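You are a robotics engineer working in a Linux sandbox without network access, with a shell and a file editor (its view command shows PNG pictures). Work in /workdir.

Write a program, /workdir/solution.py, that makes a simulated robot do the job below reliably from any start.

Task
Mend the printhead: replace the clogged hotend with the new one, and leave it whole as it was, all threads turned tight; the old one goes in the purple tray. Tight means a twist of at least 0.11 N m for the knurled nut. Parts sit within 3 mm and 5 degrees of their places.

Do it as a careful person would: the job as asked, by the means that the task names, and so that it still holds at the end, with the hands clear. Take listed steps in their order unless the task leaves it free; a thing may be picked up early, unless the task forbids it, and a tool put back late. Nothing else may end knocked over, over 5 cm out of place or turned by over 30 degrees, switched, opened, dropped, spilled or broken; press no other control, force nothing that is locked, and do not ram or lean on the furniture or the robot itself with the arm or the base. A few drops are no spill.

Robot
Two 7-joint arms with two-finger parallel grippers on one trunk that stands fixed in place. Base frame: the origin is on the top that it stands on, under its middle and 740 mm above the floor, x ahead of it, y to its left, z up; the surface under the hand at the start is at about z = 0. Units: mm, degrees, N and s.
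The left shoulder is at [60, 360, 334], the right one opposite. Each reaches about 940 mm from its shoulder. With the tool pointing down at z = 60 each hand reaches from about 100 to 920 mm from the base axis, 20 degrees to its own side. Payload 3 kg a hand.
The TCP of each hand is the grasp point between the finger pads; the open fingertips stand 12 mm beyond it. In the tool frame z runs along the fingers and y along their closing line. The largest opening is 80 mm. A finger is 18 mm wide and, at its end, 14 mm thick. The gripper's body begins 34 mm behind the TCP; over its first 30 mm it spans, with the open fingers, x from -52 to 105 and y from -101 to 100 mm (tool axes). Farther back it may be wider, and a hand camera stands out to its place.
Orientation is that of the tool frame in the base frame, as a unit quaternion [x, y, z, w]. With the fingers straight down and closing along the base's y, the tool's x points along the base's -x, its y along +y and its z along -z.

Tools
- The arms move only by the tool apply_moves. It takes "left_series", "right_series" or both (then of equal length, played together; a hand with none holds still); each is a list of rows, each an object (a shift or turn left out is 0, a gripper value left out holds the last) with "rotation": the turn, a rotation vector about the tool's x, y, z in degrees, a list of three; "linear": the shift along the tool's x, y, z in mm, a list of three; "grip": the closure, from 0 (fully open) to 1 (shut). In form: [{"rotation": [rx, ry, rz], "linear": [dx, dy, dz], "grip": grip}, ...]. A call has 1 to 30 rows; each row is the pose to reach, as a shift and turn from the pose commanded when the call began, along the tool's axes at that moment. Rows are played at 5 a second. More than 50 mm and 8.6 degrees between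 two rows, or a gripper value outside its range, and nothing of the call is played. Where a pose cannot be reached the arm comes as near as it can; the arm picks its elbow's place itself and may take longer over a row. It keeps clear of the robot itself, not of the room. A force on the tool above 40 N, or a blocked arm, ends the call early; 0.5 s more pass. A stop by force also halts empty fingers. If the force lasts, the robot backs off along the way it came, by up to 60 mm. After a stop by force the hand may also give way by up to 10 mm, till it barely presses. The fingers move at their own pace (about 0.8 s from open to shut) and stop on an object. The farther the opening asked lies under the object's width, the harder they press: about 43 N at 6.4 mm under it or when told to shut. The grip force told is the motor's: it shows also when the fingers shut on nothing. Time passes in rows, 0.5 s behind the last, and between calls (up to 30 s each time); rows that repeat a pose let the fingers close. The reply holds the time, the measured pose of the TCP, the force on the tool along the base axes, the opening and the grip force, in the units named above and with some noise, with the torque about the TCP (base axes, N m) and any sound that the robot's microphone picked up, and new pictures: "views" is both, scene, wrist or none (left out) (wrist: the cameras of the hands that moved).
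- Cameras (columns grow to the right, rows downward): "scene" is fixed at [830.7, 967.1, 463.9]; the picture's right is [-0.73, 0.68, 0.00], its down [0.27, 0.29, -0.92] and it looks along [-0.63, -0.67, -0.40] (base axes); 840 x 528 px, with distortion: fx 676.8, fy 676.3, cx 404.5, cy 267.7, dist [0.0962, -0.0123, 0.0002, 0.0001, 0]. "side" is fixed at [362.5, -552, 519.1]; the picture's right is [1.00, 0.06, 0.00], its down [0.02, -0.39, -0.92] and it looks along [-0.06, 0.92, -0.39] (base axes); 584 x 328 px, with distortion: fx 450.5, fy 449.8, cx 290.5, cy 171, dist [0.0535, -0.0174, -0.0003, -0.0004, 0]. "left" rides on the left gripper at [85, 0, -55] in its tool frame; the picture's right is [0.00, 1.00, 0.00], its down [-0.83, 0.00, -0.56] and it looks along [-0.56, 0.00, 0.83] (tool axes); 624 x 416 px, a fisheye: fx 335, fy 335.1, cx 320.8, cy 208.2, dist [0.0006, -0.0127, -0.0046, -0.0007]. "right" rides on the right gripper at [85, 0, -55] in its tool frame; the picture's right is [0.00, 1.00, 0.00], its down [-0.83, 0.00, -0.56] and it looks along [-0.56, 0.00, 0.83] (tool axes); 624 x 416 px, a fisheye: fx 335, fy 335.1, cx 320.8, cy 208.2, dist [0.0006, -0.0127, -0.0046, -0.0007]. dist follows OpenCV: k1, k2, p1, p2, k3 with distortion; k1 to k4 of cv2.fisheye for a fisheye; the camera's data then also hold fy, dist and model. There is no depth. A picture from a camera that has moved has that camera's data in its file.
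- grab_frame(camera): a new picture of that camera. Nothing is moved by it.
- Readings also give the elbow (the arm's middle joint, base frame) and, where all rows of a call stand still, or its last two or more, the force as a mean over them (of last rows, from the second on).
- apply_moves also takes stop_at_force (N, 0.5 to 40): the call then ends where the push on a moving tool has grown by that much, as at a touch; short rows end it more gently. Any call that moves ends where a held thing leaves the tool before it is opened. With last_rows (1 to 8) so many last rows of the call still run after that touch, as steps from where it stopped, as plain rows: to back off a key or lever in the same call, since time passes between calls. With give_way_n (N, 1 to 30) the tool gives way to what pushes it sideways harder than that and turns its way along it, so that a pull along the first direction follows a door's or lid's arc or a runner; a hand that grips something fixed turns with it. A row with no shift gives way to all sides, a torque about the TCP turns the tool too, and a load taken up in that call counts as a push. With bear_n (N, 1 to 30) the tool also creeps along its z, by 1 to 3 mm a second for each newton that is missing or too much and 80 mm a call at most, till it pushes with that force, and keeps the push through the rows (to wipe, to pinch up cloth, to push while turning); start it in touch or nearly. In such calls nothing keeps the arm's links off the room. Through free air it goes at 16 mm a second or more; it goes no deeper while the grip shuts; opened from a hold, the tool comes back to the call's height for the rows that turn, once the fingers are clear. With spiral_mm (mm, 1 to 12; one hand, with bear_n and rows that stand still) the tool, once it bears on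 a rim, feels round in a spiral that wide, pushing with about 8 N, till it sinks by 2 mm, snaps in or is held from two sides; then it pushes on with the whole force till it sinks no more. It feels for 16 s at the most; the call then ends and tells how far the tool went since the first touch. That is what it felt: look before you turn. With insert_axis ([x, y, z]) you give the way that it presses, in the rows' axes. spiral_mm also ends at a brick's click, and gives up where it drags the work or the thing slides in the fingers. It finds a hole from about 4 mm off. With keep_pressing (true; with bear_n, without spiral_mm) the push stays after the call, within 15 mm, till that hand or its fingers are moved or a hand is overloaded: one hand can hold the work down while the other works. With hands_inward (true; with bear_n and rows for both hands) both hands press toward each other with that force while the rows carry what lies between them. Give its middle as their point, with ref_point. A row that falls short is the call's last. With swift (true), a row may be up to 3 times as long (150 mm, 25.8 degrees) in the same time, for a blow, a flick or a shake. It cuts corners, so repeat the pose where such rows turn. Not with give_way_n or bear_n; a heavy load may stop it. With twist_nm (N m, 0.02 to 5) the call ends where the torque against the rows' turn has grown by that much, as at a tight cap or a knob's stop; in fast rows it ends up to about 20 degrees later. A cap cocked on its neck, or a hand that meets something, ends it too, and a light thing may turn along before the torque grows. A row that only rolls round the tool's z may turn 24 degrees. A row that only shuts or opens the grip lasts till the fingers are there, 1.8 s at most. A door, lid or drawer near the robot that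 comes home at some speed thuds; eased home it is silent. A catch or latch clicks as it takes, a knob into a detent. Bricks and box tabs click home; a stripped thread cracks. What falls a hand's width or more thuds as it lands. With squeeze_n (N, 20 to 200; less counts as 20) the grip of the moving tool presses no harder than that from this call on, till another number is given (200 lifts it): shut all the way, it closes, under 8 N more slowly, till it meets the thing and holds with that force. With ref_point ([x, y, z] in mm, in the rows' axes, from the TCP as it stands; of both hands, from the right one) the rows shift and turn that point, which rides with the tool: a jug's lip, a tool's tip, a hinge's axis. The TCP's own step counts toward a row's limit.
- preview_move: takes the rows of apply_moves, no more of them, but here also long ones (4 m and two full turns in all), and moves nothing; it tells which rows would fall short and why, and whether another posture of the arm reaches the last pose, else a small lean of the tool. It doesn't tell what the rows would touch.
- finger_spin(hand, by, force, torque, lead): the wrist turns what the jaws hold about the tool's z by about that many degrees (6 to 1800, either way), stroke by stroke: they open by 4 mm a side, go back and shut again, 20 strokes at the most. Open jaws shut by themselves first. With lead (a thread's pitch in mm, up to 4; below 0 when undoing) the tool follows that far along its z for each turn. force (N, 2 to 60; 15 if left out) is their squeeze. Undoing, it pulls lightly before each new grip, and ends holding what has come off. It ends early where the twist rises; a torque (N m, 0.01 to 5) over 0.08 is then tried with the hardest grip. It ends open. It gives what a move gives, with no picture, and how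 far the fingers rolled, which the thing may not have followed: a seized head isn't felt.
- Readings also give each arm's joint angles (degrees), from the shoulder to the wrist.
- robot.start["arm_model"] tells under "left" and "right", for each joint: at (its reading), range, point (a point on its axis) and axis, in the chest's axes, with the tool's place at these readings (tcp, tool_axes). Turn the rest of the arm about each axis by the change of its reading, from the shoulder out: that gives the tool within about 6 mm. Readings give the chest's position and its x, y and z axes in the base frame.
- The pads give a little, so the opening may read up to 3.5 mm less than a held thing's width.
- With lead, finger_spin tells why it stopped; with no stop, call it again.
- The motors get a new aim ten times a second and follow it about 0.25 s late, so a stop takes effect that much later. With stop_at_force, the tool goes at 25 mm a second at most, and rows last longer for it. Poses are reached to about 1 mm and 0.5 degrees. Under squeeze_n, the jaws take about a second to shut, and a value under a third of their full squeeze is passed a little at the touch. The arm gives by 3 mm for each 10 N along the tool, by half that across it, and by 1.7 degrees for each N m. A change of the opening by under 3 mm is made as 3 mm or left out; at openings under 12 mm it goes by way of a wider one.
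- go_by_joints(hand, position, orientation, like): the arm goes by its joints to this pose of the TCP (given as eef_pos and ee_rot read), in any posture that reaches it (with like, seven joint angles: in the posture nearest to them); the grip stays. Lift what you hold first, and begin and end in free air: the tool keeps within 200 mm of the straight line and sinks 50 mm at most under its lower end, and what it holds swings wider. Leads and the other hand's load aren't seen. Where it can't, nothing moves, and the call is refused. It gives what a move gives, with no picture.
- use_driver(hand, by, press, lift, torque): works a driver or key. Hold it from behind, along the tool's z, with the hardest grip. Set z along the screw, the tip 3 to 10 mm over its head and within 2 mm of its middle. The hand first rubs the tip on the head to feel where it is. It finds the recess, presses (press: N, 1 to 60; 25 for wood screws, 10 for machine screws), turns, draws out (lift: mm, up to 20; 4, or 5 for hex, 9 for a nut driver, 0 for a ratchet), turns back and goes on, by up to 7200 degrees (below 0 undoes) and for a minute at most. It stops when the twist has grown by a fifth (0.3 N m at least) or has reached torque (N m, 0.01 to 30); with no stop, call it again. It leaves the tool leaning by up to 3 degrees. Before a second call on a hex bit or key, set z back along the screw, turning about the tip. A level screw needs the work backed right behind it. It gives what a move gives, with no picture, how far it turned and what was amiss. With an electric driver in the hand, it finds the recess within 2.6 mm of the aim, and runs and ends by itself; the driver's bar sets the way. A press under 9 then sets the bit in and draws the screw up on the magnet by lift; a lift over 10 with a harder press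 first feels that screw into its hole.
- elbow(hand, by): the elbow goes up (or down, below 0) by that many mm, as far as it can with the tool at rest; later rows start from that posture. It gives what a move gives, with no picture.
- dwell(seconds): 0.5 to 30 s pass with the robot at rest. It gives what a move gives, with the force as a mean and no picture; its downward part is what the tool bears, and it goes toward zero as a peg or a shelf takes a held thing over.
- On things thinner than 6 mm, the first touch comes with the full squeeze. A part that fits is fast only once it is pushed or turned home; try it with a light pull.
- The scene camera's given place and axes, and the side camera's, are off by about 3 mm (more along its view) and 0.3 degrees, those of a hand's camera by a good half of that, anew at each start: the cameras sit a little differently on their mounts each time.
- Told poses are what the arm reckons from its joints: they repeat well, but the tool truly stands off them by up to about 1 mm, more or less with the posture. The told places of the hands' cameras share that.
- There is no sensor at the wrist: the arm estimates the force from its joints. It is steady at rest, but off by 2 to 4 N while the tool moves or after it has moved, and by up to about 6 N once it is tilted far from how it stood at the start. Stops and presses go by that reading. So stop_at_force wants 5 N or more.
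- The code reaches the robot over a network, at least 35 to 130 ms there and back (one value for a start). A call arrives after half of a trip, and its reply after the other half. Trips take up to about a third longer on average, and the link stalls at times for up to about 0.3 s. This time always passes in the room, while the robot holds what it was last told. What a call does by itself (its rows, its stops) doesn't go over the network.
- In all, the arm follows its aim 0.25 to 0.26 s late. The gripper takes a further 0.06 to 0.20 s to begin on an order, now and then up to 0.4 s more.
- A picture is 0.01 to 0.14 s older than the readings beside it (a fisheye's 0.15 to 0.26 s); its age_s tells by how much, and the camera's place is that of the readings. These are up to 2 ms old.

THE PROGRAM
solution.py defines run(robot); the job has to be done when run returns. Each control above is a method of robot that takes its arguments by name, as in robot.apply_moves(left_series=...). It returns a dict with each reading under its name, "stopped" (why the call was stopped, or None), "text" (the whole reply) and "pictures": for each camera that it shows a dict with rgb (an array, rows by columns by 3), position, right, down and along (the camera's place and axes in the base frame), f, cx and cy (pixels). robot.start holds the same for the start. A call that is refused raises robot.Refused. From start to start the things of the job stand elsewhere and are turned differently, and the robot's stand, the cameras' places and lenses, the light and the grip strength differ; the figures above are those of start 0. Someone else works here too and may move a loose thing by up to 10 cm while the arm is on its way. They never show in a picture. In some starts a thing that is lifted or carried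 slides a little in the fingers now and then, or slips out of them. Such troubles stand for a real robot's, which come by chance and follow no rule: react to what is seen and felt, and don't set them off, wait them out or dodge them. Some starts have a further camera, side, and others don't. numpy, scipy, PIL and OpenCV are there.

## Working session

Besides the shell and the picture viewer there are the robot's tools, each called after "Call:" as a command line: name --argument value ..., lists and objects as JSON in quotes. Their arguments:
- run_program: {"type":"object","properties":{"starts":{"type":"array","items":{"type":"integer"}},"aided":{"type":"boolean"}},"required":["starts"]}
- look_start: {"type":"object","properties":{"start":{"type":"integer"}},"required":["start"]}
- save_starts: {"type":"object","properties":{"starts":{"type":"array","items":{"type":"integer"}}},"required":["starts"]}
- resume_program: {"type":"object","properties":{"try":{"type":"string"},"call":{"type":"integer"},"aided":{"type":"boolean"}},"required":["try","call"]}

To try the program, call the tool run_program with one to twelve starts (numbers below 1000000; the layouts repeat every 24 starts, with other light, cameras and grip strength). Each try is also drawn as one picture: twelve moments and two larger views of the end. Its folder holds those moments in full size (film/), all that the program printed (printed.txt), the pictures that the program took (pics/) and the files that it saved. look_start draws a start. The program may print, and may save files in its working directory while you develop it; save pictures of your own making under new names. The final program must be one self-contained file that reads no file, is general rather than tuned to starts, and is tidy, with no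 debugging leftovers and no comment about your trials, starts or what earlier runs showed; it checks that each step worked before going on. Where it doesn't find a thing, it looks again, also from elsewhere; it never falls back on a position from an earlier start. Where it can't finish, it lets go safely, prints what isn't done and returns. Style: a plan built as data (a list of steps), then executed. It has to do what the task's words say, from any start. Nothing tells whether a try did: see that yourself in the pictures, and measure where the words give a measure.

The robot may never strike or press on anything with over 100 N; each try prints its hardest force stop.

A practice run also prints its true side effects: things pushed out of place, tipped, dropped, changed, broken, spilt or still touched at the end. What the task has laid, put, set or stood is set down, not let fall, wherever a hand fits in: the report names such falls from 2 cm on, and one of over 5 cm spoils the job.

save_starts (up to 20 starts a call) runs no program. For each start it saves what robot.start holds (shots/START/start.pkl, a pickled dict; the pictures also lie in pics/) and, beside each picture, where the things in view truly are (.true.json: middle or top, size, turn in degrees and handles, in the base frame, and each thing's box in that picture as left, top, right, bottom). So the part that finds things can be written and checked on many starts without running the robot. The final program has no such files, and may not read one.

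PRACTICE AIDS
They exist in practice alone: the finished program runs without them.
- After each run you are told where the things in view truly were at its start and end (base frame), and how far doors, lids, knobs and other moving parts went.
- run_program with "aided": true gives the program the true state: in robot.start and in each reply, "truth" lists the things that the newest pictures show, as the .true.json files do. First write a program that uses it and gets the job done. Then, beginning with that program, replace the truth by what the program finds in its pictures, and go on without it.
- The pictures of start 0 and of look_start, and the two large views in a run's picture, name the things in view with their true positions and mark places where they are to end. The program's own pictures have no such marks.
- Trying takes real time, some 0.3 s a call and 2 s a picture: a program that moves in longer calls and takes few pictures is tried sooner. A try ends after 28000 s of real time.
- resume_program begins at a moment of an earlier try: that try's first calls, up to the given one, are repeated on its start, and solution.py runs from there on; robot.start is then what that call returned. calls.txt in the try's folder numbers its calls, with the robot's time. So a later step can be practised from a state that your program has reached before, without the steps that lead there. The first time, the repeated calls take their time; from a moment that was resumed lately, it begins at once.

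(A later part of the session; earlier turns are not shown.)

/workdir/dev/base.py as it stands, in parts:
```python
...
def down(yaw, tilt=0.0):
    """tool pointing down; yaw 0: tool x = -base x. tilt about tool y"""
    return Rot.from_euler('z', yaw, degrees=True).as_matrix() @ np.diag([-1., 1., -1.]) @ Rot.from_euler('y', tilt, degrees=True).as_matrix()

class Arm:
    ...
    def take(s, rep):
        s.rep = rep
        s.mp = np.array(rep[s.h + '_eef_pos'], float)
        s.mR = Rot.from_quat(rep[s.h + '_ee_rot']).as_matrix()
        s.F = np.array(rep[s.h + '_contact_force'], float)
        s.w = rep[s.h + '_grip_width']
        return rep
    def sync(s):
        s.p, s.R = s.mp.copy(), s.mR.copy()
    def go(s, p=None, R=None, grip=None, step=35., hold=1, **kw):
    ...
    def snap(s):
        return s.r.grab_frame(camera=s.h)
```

View /tmp/m.png

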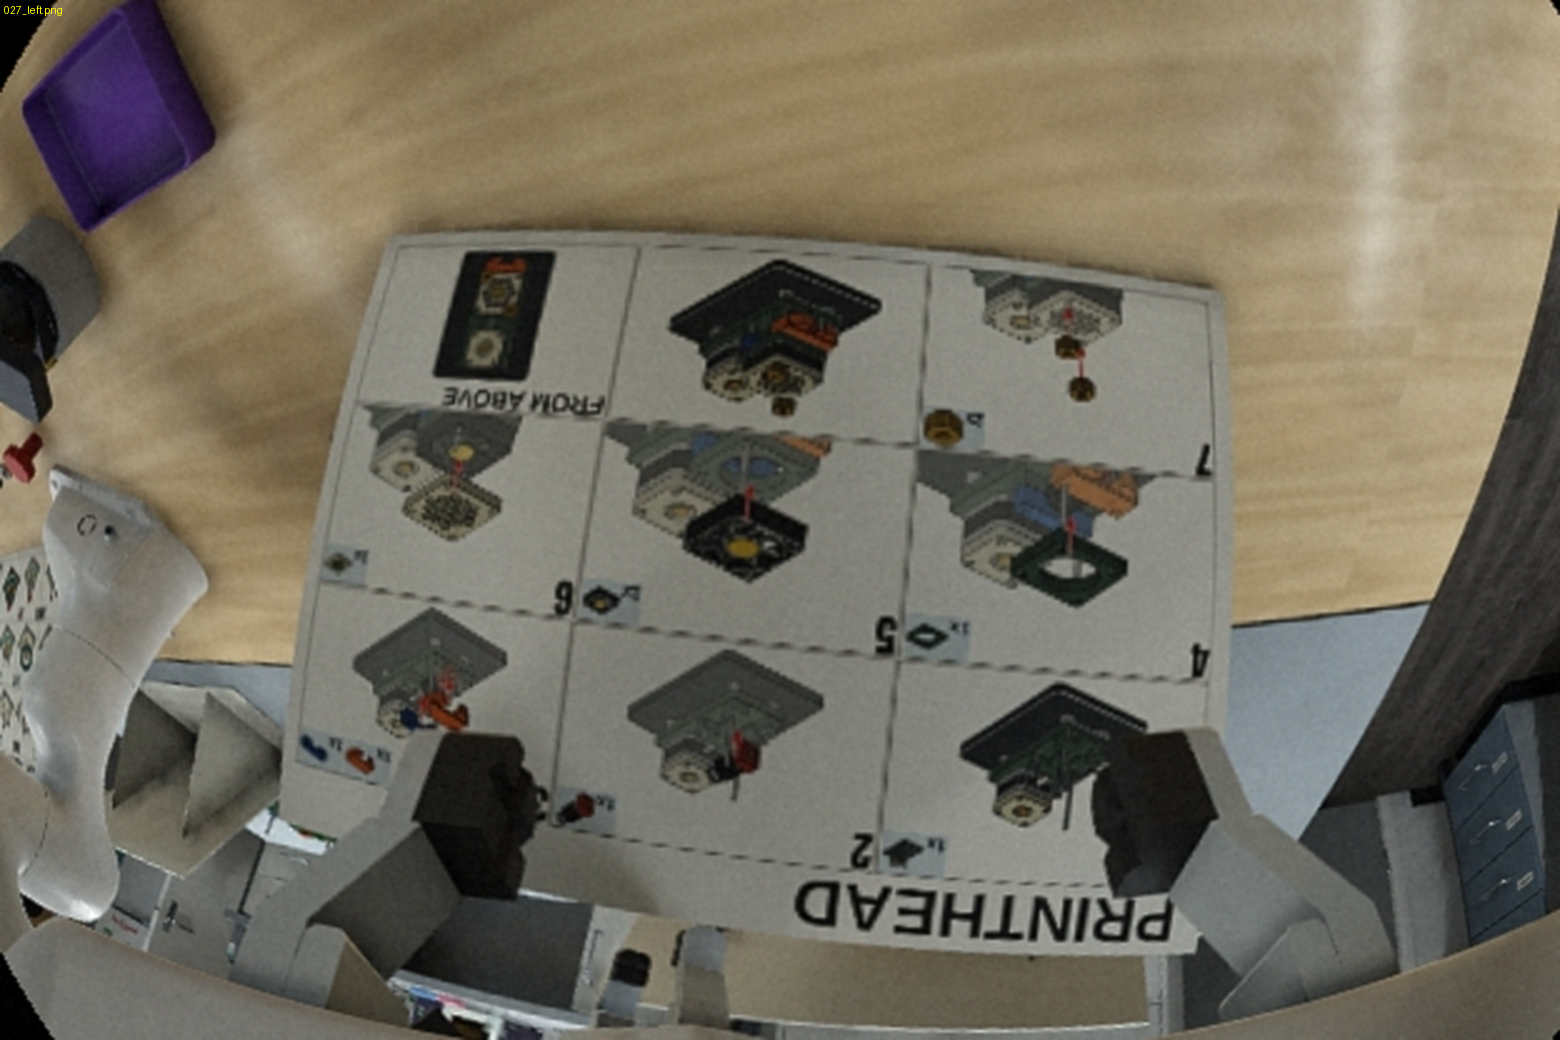

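```bash
cd /workdir; python3 - <<'EOF'
import json
for t in json.load(open('shots/4/pics/000_scene.true.json'))['things']: print(t)
EOF
cat > dev/e2.py <<'EOF'
def brief(rep, h):
    return ' | '.join(l for l in rep['text'].split('\n') if not l.startswith(('left' if h=='right' else 'right', 'chest')))
def tr(rep, *names):
    t = rep.get('truth'); t = t['things'] if isinstance(t, dict) else t
    return [(x['name'], x['centre'], x.get('yaw'), x.get('tilt')) for x in t if x['name'] in names]
def run(robot):
    a = Arm(robot, 'right')
    O = np.array([573., -362.3, 0]); yaw = 118.
    H = Rot.from_euler('z', yaw, degrees=True).as_matrix()
    W = lambda x, y, z: O + H @ np.array([x, y, z], float)
    R = down(28)
    a.go([381, -557, 360]); a.go(W(0, 0, 360), R); a.go(W(0, 0, 170), R, hold=2)
    rep = a.snap(); print(rep['truth'])
    a.go(W(20, -20, 140), grip=0.5); a.go(W(20, -20, 105.5), step=10, hold=3); print(brief(a.rep, 'right'))
    a.snap()
    for k in range(6):
        rep = a.take(robot.finger_spin(hand='right', by=-720, lead=-1.0, force=15)); a.sync()
        print(brief(rep, 'right')); print({k: v for k, v in rep.items() if k not in ('text', 'truth', 'pictures') and not k.startswith(('left','right'))})
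        print(tr(a.snap(), 'knurled nut'))
EOF
cat dev/base.py dev/e2.py > solution.py
```

```text
{'name': 'head carriage', 'centre': [551.0, -374.0, 51.0], 'size': [116.0, 156.0, 101.0], 'yaw': 118.0, 'tilt': 0, 'foot_top_z': [0.0, 101.0], 'box': [340, 268, 465, 338]}
{'name': 'new hotend', 'centre': [669.0, -227.0, 11.0], 'size': [22.0, 63.0, 22.0], 'yaw': -63.0, 'tilt': 0, 'foot_top_z': [0.0, 22.0], 'box': [260, 332, 312, 355]}
{'name': 'neck clamp', 'centre': [555.0, -372.0, 52.0], 'size': [52.0, 12.0, 14.0], 'yaw': 118.0, 'tilt': 0, 'foot_top_z': [45.0, 59.0], 'box': [396, 285, 408, 295]}
{'name': 'cooling duct', 'centre': [598.0, -349.0, 52.0], 'size': [52.0, 30.0, 14.0], 'yaw': 118.0, 'tilt': 0, 'foot_top_z': [45.0, 59.0], 'box': [351, 278, 379, 299]}
{'name': 'fan shroud', 'centre': [572.0, -363.0, 64.0], 'size': [53.0, 53.0, 10.0], 'yaw': 118.0, 'tilt': 0, 'foot_top_z': [59.0, 69.0], 'box': [362, 272, 407, 288]}
{'name': 'head fan', 'centre': [572.0, -363.0, 76.0], 'size': [50.0, 50.0, 15.0], 'yaw': 118.0, 'tilt': 0, 'foot_top_z': [69.0, 84.0], 'box': [362, 262, 406, 281]}
{'name': 'fan grille', 'centre': [572.0, -363.0, 88.0], 'size': [50.0, 50.0, 8.0], 'yaw': 118.0, 'tilt': 0, 'foot_top_z': [84.0, 92.0], 'box': [362, 254, 406, 270]}
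{'name': 'knurled nut', 'centre': [564.0, -390.0, 98.0], 'size': [18.0, 18.0, 12.0], 'yaw': 118.0, 'tilt': 0, 'foot_top_z': [92.0, 104.0], 'box': [387, 245, 400, 256]}
{'name': 'knurled nut', 'centre': [581.0, -336.0, 98.0], 'size': [18.0, 18.0, 12.0], 'yaw': 118.0, 'tilt': 0, 'foot_top_z': [92.0, 104.0], 'box': [366, 253, 380, 264]}
{'name': 'clogged hotend', 'centre': [576.0, -361.0, 45.0], 'size': [22.0, 63.0, 22.0], 'yaw': 118.0, 'tilt': 0, 'foot_top_z': [34.0, 56.0], 'box': [379, 286, 396, 299]}
{'name': 'purple tray', 'top': [378.0, -81.0, 4.0], 'size': [134.0, 104.0], 'yaw': 132.0}
{'name': 'leaflet', 'centre': [360.0, -526.0, 133.0], 'size': [420.0, 193.0, 265.0], 'yaw': 142.0, 'tilt': 0, 'foot_top_z': [0.0, 265.0], 'box': [406, 116, 705, 348]}
{'name': 'purple tray', 'centre': [378.0, -81.0, 14.0], 'size': [140.0, 110.0, 28.0], 'yaw': 132.0, 'tilt': 0, 'foot_top_z': [0.0, 28.0], 'box': [435, 367, 609, 473]}
{'name': 'sun gear', 'centre': [195.0, -293.0, 19.0], 'size': [35.0, 34.0, 38.0], 'yaw': 131.0, 'tilt': 0, 'foot_top_z': [0.0, 38.0], 'box': [661, 328, 693, 365]}
```

Call:
run_program --starts '[4]' --aided true

```text
start 4: the program ran to its end; ended at 332 s after 19 calls; force stops 0; side effects: none; picture: runs/004_start4/film.png
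truly, at the start (base frame, mm): head carriage middle [551.0, -374.0, 51.0], turned 118.0 degrees; new hotend middle [669.0, -227.0, 11.0], turned -63.0 degrees; neck clamp middle [555.0, -372.0, 52.0], turned 118.0 degrees; cooling duct middle [598.0, -349.0, 52.0], turned 118.0 degrees; fan shroud middle [572.0, -363.0, 64.0], turned 118.0 degrees; head fan middle [572.0, -363.0, 76.0], turned 118.0 degrees; fan grille middle [572.0, -363.0, 88.0], turned 118.0 degrees; knurled nut middle [564.0, -390.0, 98.0], turned 118.0 degrees; knurled nut middle [581.0, -336.0, 98.0], turned 118.0 degrees; clogged hotend middle [576.0, -361.0, 45.0], turned 118.0 degrees; purple tray top [378.0, -81.0, 4.0], turned 132.0 degrees; leaflet middle [360.0, -526.0, 133.0], turned 142.0 degrees; purple tray middle [378.0, -81.0, 14.0], turned 132.0 degrees; sun gear middle [195.0, -293.0, 19.0], turned 131.0 degrees
truly, at the end (base frame, mm): head carriage middle [551.0, -372.0, 51.0], turned 119.0 degrees; new hotend middle [669.0, -227.0, 11.0], turned -63.0 degrees; neck clamp middle [555.0, -370.0, 52.0], turned 119.0 degrees; cooling duct middle [597.0, -346.0, 52.0], turned 119.0 degrees; fan shroud middle [572.0, -360.0, 64.0], turned 119.0 degrees; head fan middle [572.0, -360.0, 76.0], turned 119.0 degrees; fan grille middle [572.0, -360.0, 88.0], turned 119.0 degrees; knurled nut middle [564.0, -387.0, 98.0], turned 119.0 degrees; knurled nut middle [580.0, -333.0, 102.0], turned -54.0 degrees; clogged hotend middle [575.0, -359.0, 45.0], turned 119.0 degrees; purple tray top [378.0, -81.0, 4.0], turned 132.0 degrees; leaflet middle [360.0, -526.0, 133.0], turned 142.0 degrees; purple tray middle [378.0, -81.0, 14.0], turned 132.0 degrees; sun gear middle [195.0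, -293.0, 19.0], turned 131.0 degrees
: [-0.1, -0.2, 334.1], 'chest axes': [[1.0, 0.0, 0.0], [0.0, 1.0, 0.0], [0.0, 0.0, 1.0]], 'fingers rolled': -720.0, 'strokes': 5}
[('knurled nut', [564.0, -388.0, 98.0], 119.0, 0), ('knurled nut', [580.0, -334.0, 102.0], 103.0, 0)]
clock: 196.5 | right_eef_pos: [580.4, -333.3, 116.2] | right_ee_rot: [0.911, 0.413, -0.004, 0.007] | right_contact_force: [-0.9, -1.6, -1.7] | right_moment: [0.15, -0.12, -0.14] | right_grip_width: 17.1 | right_grip_force: 19.9 | right_joint angles: [-42.0, 23.2, 43.2, 131.8, -30.1, 34.6, -204.6] | right_elbow: [232.0, -437.8, 600.9] | fingers rolled: -200.0 | strokes: 2 | stopped: it has come off its thread and is still held
{'stopped': 'it has come off its thread and is still held', 'clock': 196.5, 'chest position': [-0.1, -0.2, 334.1], 'chest axes': [[1.0, 0.0, 0.0], [0.0, 1.0, 0.0], [0.0, 0.0, 1.0]], 'fingers rolled': -200.0, 'strokes': 2}
[('knurled nut', [564.0, -388.0, 98.0], 119.0, 0), ('knurled nut', [580.0, -334.0, 107.0], -56.0, 2)]
clock: 249.8 | right_eef_pos: [580.1, -333.2, 116.3] | right_ee_rot: [0.888, -0.459, 0.004, 0.008] | right_contact_force: [0.0, -0.5, -2.4] | right_mean force: [-0.19, -0.58, -2.55] | right_moment: [0.23, -0.02, 0.04] | right_grip_width: 27.7 | right_grip_force: 0.0 | right_joint angles: [-21.7, 18.2, 23.7, 132.9, -15.9, 31.5, -110.8] | right_elbow: [230.0, -392.1, 611.1] | fingers rolled: -220.0 | strokes: 6 | stopped: it turns too hard, or the strokes slip, at about 0.32 N m
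{'stopped': 'it turns too hard, or the strokes slip, at about 0.32 N m', 'clock': 249.8, 'chest position': [-0.1, -0.2, 334.1], 'chest axes': [[1.0, 0.0, 0.0], [0.0, 1.0, 0.0], [0.0, 0.0, 1.0]], 'fingers rolled': -220.0, 'strokes': 6}
[('knurled nut', [564.0, -388.0, 98.0], 119.0, 0), ('knurled nut', [580.0, -334.0, 102.0], -58.0, 0)]
clock: 332.2 | right_eef_pos: [580.4, -333.1, 117.7] | right_ee_rot: [0.89, -0.456, 0.005, 0.012] | right_contact_force: [-1.4, -1.9, -1.2] | right_mean force: [-1.41, -1.89, -1.26] | right_moment: [0.2, -0.15, -0.09] | right_grip_width: 27.7 | right_grip_force: 0.1 | right_joint angles: [-24.0, 18.3, 26.0, 132.7, -17.8, 32.2, -109.6] | right_elbow: [230.1, -395.9, 611.0] | fingers rolled: -710.0 | strokes: 8
{'stopped': None, 'clock': 332.2, 'chest position': [-0.1, -0.2, 334.1], 'chest axes': [[1.0, 0.0, 0.0], [0.0, 1.0, 0.0], [0.0, 0.0, 1.0]], 'fingers rolled': -710.0, 'strokes': 8}
[('knurled nut', [564.0, -387.0, 98.0], 119.0, 0), ('knurled nut', [580.0, -333.0, 102.0], -54.0, 0)]
```

```bash
cd /workdir; cat runs/004_start4/printed.txt | grep -v "^{'stopped" | cut -c1-700; cat runs/004_start4/calls.txt
```

```text
[{'name': 'head carriage', 'centre': [551.0, -374.0, 51.0], 'size': [116.0, 156.0, 101.0], 'yaw': 118.0, 'tilt': 0, 'foot_top_z': [0.0, 101.0]}, {'name': 'new hotend', 'centre': [669.0, -227.0, 11.0], 'size': [22.0, 63.0, 22.0], 'yaw': -63.0, 'tilt': 0, 'foot_top_z': [0.0, 22.0]}, {'name': 'neck clamp', 'centre': [555.0, -372.0, 52.0], 'size': [52.0, 12.0, 14.0], 'yaw': 118.0, 'tilt': 0, 'foot_top_z': [45.0, 59.0]}, {'name': 'cooling duct', 'centre': [598.0, -349.0, 52.0], 'size': [52.0, 30.0, 14.0], 'yaw': 118.0, 'tilt': 0, 'foot_top_z': [45.0, 59.0]}, {'name': 'fan shroud', 'centre': [572.0, -363.0, 64.0], 'size': [53.0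, 53.0, 10.0], 'yaw': 118.0, 'tilt': 0, 'foot_top_z': [59.0, 69.0]}, {'
clock: 9.2 | right_eef_pos: [580.9, -334.9, 105.2] | right_ee_rot: [-0.242, 0.97, 0.0, -0.002] | right_contact_force: [-0.6, -1.1, 0.6] | right_mean force: [-0.5, -1.04, 0.62] | right_moment: [0.22, -0.03, 0.01] | right_grip_width: 40.0 | right_grip_force: 0.0 | right_joint angles: [-13.6, 18.8, 15.5, 132.9, -10.3, 29.5, -17.9] | right_elbow: [238.0, -379.9, 607.0] | right joints allow a turn about the tool's z of: [180.0, -220.0]
clock: 60.2 | right_eef_pos: [580.5, -334.3, 107.4] | right_ee_rot: [0.97, 0.242, -0.003, 0.004] | right_contact_force: [0.7, -0.2, -1.4] | right_mean force: [0.7, -0.34, -1.37] | right_moment: [0.16, -0.01, -0.02] | right_grip_width: 28.1 | right_grip_force: 0.1 | right_joint angles: [-41.4, 24.5, 42.2, 131.6, -31.2, 33.9, -183.2] | right_elbow: [237.2, -442.0, 596.0] | fingers rolled: -720.0 | strokes: 5
[('knurled nut', [564.0, -389.0, 98.0], 119.0, 0), ('knurled nut', [580.0, -335.0, 99.0], 103.0, 0)]
clock: 120.0 | right_eef_pos: [579.9, -333.8, 109.4] | right_ee_rot: [0.97, 0.244, -0.005, 0.005] | right_contact_force: [0.0, -1.2, -0.8] | right_mean force: [-0.15, -1.24, -0.8] | right_moment: [0.33, 0.05, -0.04] | right_grip_width: 28.1 | right_grip_force: 0.2 | right_joint angles: [-38.4, 23.1, 39.5, 131.8, -28.2, 33.6, -185.4] | right_elbow: [235.8, -431.9, 600.0] | fingers rolled: -720.0 | strokes: 5
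[('knurled nut', [564.0, -388.0, 98.0], 119.0, 0), ('knurled nut', [580.0, -334.0, 101.0], 103.0, 0)]
clock: 179.1 | right_eef_pos: [580.2, -333.7, 111.4] | right_ee_rot: [0.968, 0.25, -0.002, 0.007] | right_contact_force: [-1.0, -1.3, 0.1] | right_mean force: [-0.98, -1.29, 0.08] | right_moment: [0.16, -0.06, -0.03] | right_grip_width: 28.1 | right_grip_force: 0.1 | right_joint angles: [-36.8, 22.2, 37.9, 132.2, -26.8, 32.9, -186.9] | right_elbow: [233.9, -427.0, 602.0] | fingers rolled: -720.0 | strokes: 5
[('knurled nut', [564.0, -388.0, 98.0], 119.0, 0), ('knurled nut', [580.0, -334.0, 102.0], 103.0, 0)]
clock: 196.5 | right_eef_pos: [580.4, -333.3, 116.2] | right_ee_rot: [0.911, 0.413, -0.004, 0.007] | right_contact_force: [-0.9, -1.6, -1.7] | right_moment: [0.15, -0.12, -0.14] | right_grip_width: 17.1 | right_grip_force: 19.9 | right_joint angles: [-42.0, 23.2, 43.2, 131.8, -30.1, 34.6, -204.6] | right_elbow: [232.0, -437.8, 600.9] | fingers rolled: -200.0 | strokes: 2 | stopped: it has come off its thread and is still held
[('knurled nut', [564.0, -388.0, 98.0], 119.0, 0), ('knurled nut', [580.0, -334.0, 107.0], -56.0, 2)]
clock: 249.8 | right_eef_pos: [580.1, -333.2, 116.3] | right_ee_rot: [0.888, -0.459, 0.004, 0.008] | right_contact_force: [0.0, -0.5, -2.4] | right_mean force: [-0.19, -0.58, -2.55] | right_moment: [0.23, -0.02, 0.04] | right_grip_width: 27.7 | right_grip_force: 0.0 | right_joint angles: [-21.7, 18.2, 23.7, 132.9, -15.9, 31.5, -110.8] | right_elbow: [230.0, -392.1, 611.1] | fingers rolled: -220.0 | strokes: 6 | stopped: it turns too hard, or the strokes slip, at about 0.32 N m
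[('knurled nut', [564.0, -388.0, 98.0], 119.0, 0), ('knurled nut', [580.0, -334.0, 102.0], -58.0, 0)]
clock: 332.2 | right_eef_pos: [580.4, -333.1, 117.7] | right_ee_rot: [0.89, -0.456, 0.005, 0.012] | right_contact_force: [-1.4, -1.9, -1.2] | right_mean force: [-1.41, -1.89, -1.26] | right_moment: [0.2, -0.15, -0.09] | right_grip_width: 27.7 | right_grip_force: 0.1 | right_joint angles: [-24.0, 18.3, 26.0, 132.7, -17.8, 32.2, -109.6] | right_elbow: [230.1, -395.9, 611.0] | fingers rolled: -710.0 | strokes: 8
[('knurled nut', [564.0, -387.0, 98.0], 119.0, 0), ('knurled nut', [580.0, -333.0, 102.0], -54.0, 0)]
1 1.2 s apply_moves
2 3.6 s apply_moves
3 5.8 s apply_moves
4 6.0 s grab_frame
5 7.2 s apply_moves
6 9.2 s apply_moves
7 9.3 s grab_frame
8 60.2 s finger_spin
9 60.3 s grab_frame
10 120.0 s finger_spin
11 120.1 s grab_frame
12 179.1 s finger_spin
13 179.2 s grab_frame
14 196.5 s finger_spin
15 196.6 s grab_frame
16 249.8 s finger_spin
17 249.9 s grab_frame
18 332.2 s finger_spin
19 332.3 s grab_frame
```

View /workdir/runs/004_start4/film.png

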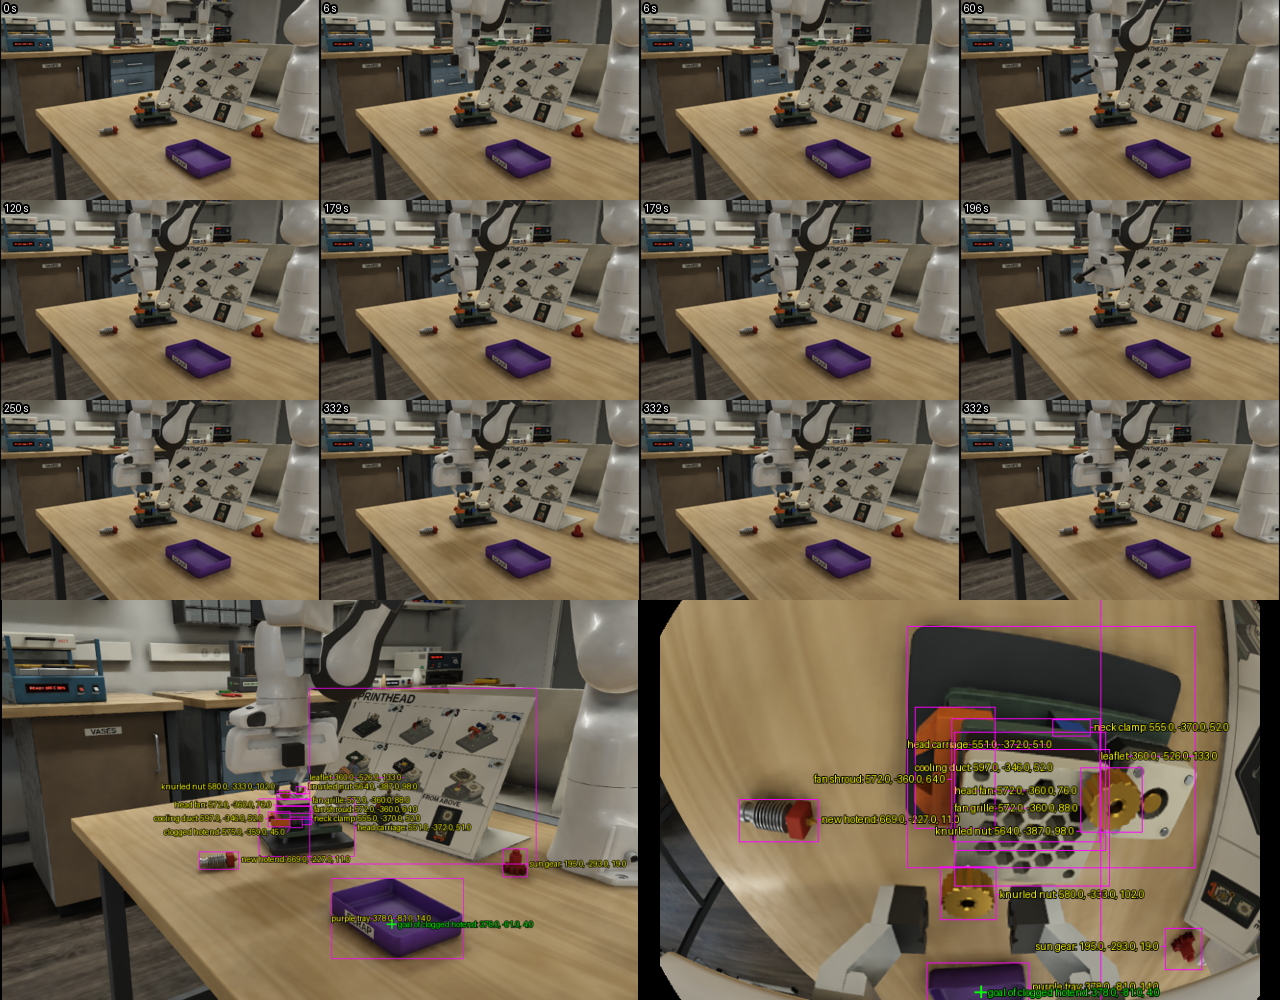

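```bash
cd /workdir; ls -la --time-style=full-iso runs/004_start4 runs/004_start4/pics runs/003_start0 dev solution.py | cut -c24-
```

```text
t 2949 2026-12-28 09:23:17.084195178 +0000 solution.py



t 4096 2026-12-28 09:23:17.076195178 +0000 .
t 4096 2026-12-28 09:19:36.716185942 +0000 ..
t 1829 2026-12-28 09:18:55.472184214 +0000 base.py
t  955 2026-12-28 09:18:55.480184214 +0000 e1.py
t 1120 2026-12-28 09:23:17.080195178 +0000 e2.py
t  751 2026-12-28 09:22:03.528192095 +0000 mont.py



t    4096 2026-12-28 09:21:51.980191611 +0000 .
t    4096 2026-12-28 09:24:00.800197011 +0000 ..
t     564 1970-01-01 00:00:00.000000000 +0000 calls.txt
t    4096 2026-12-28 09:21:51.920191609 +0000 film
t 1443142 1970-01-01 00:00:00.000000000 +0000 film.png
t    4096 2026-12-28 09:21:33.210246462 +0000 pics
t    3956 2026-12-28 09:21:30.636190717 +0000 printed.txt
t    2784 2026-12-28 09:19:36.723253625 +0000 solution.py



t    4096 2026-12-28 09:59:29.992286250 +0000 .
t    4096 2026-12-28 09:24:00.800197011 +0000 ..
t     404 1970-01-01 00:00:00.000000000 +0000 calls.txt
t    4096 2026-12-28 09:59:29.968286249 +0000 film
t 1367678 1970-01-01 00:00:00.000000000 +0000 film.png
t    4096 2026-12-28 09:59:13.468276633 +0000 pics
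t    6677 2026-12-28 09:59:13.484285558 +0000 printed.txt
t    2949 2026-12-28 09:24:00.806005476 +0000 solution.py



t   4096 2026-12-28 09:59:13.468276633 +0000 .
t   4096 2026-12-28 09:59:29.992286250 +0000 ..
t    270 1970-01-01 00:00:00.000000000 +0000 000_left.json
t 399645 1970-01-01 00:00:00.000000000 +0000 000_left.png
t    271 1970-01-01 00:00:00.000000000 +0000 000_right.json
t 342791 1970-01-01 00:00:00.000000000 +0000 000_right.png
t    273 1970-01-01 00:00:00.000000000 +0000 000_scene.json
t 550848 1970-01-01 00:00:00.000000000 +0000 000_scene.png
t    276 1970-01-01 00:00:00.000000000 +0000 000_side.json
t 325290 1970-01-01 00:00:00.000000000 +0000 000_side.png
t    272 1970-01-01 00:00:00.000000000 +0000 005_right.json
t 315054 1970-01-01 00:00:00.000000000 +0000 005_right.png
t    272 1970-01-01 00:00:00.000000000 +0000 008_right.json
t 311779 1970-01-01 00:00:00.000000000 +0000 008_right.png
t    275 1970-01-01 00:00:00.000000000 +0000 011_right.json
t 302649 1970-01-01 00:00:00.000000000 +0000 011_right.png
t    275 1970-01-01 00:00:00.000000000 +0000 014_right.json
t 302733 1970-01-01 00:00:00.000000000 +0000 014_right.png
t    278 1970-01-01 00:00:00.000000000 +0000 017_right.json
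t 300870 1970-01-01 00:00:00.000000000 +0000 017_right.png
t    277 1970-01-01 00:00:00.000000000 +0000 020_right.json
t 309047 1970-01-01 00:00:00.000000000 +0000 020_right.png
t    277 1970-01-01 00:00:00.000000000 +0000 023_right.json
t 329612 1970-01-01 00:00:00.000000000 +0000 023_right.png
t    274 1970-01-01 00:00:00.000000000 +0000 026_right.json
t 326645 1970-01-01 00:00:00.000000000 +0000 026_right.png
```

```bash
cd /workdir; cat > dev/e3.py <<'EOF'
import time, os
def run(robot):
    t0 = time.time(); print('begin', t0, os.getcwd(), os.cpu_count(), os.uname().nodename)
    def lap(n, rep):
        nonlocal t0
        t = time.time(); print(n, 'real %.1f' % (t - t0), 'clock', rep.get('clock')); t0 = t
    L, R = Arm(robot, 'left'), Arm(robot, 'right')
    lap('up', L.go([L.p[0], L.p[1], 450])); lap('up', R.go([R.p[0], R.p[1], 450]))
    lap('snap', L.snap()); lap('snap', R.snap()); lap('scene', robot.grab_frame(camera='scene'))
    lap('dwell', robot.dwell(seconds=2))
    rep = robot.preview_move(left_series=[{'linear': [0, 0, 20]}, {'linear': [250, 0, 300]}]); lap('preview', rep); print({k: v for k, v in rep.items() if k != 'truth'})
    print('end', time.time())
EOF
cat dev/base.py dev/e3.py > solution.py
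```

```text
(no output)
```

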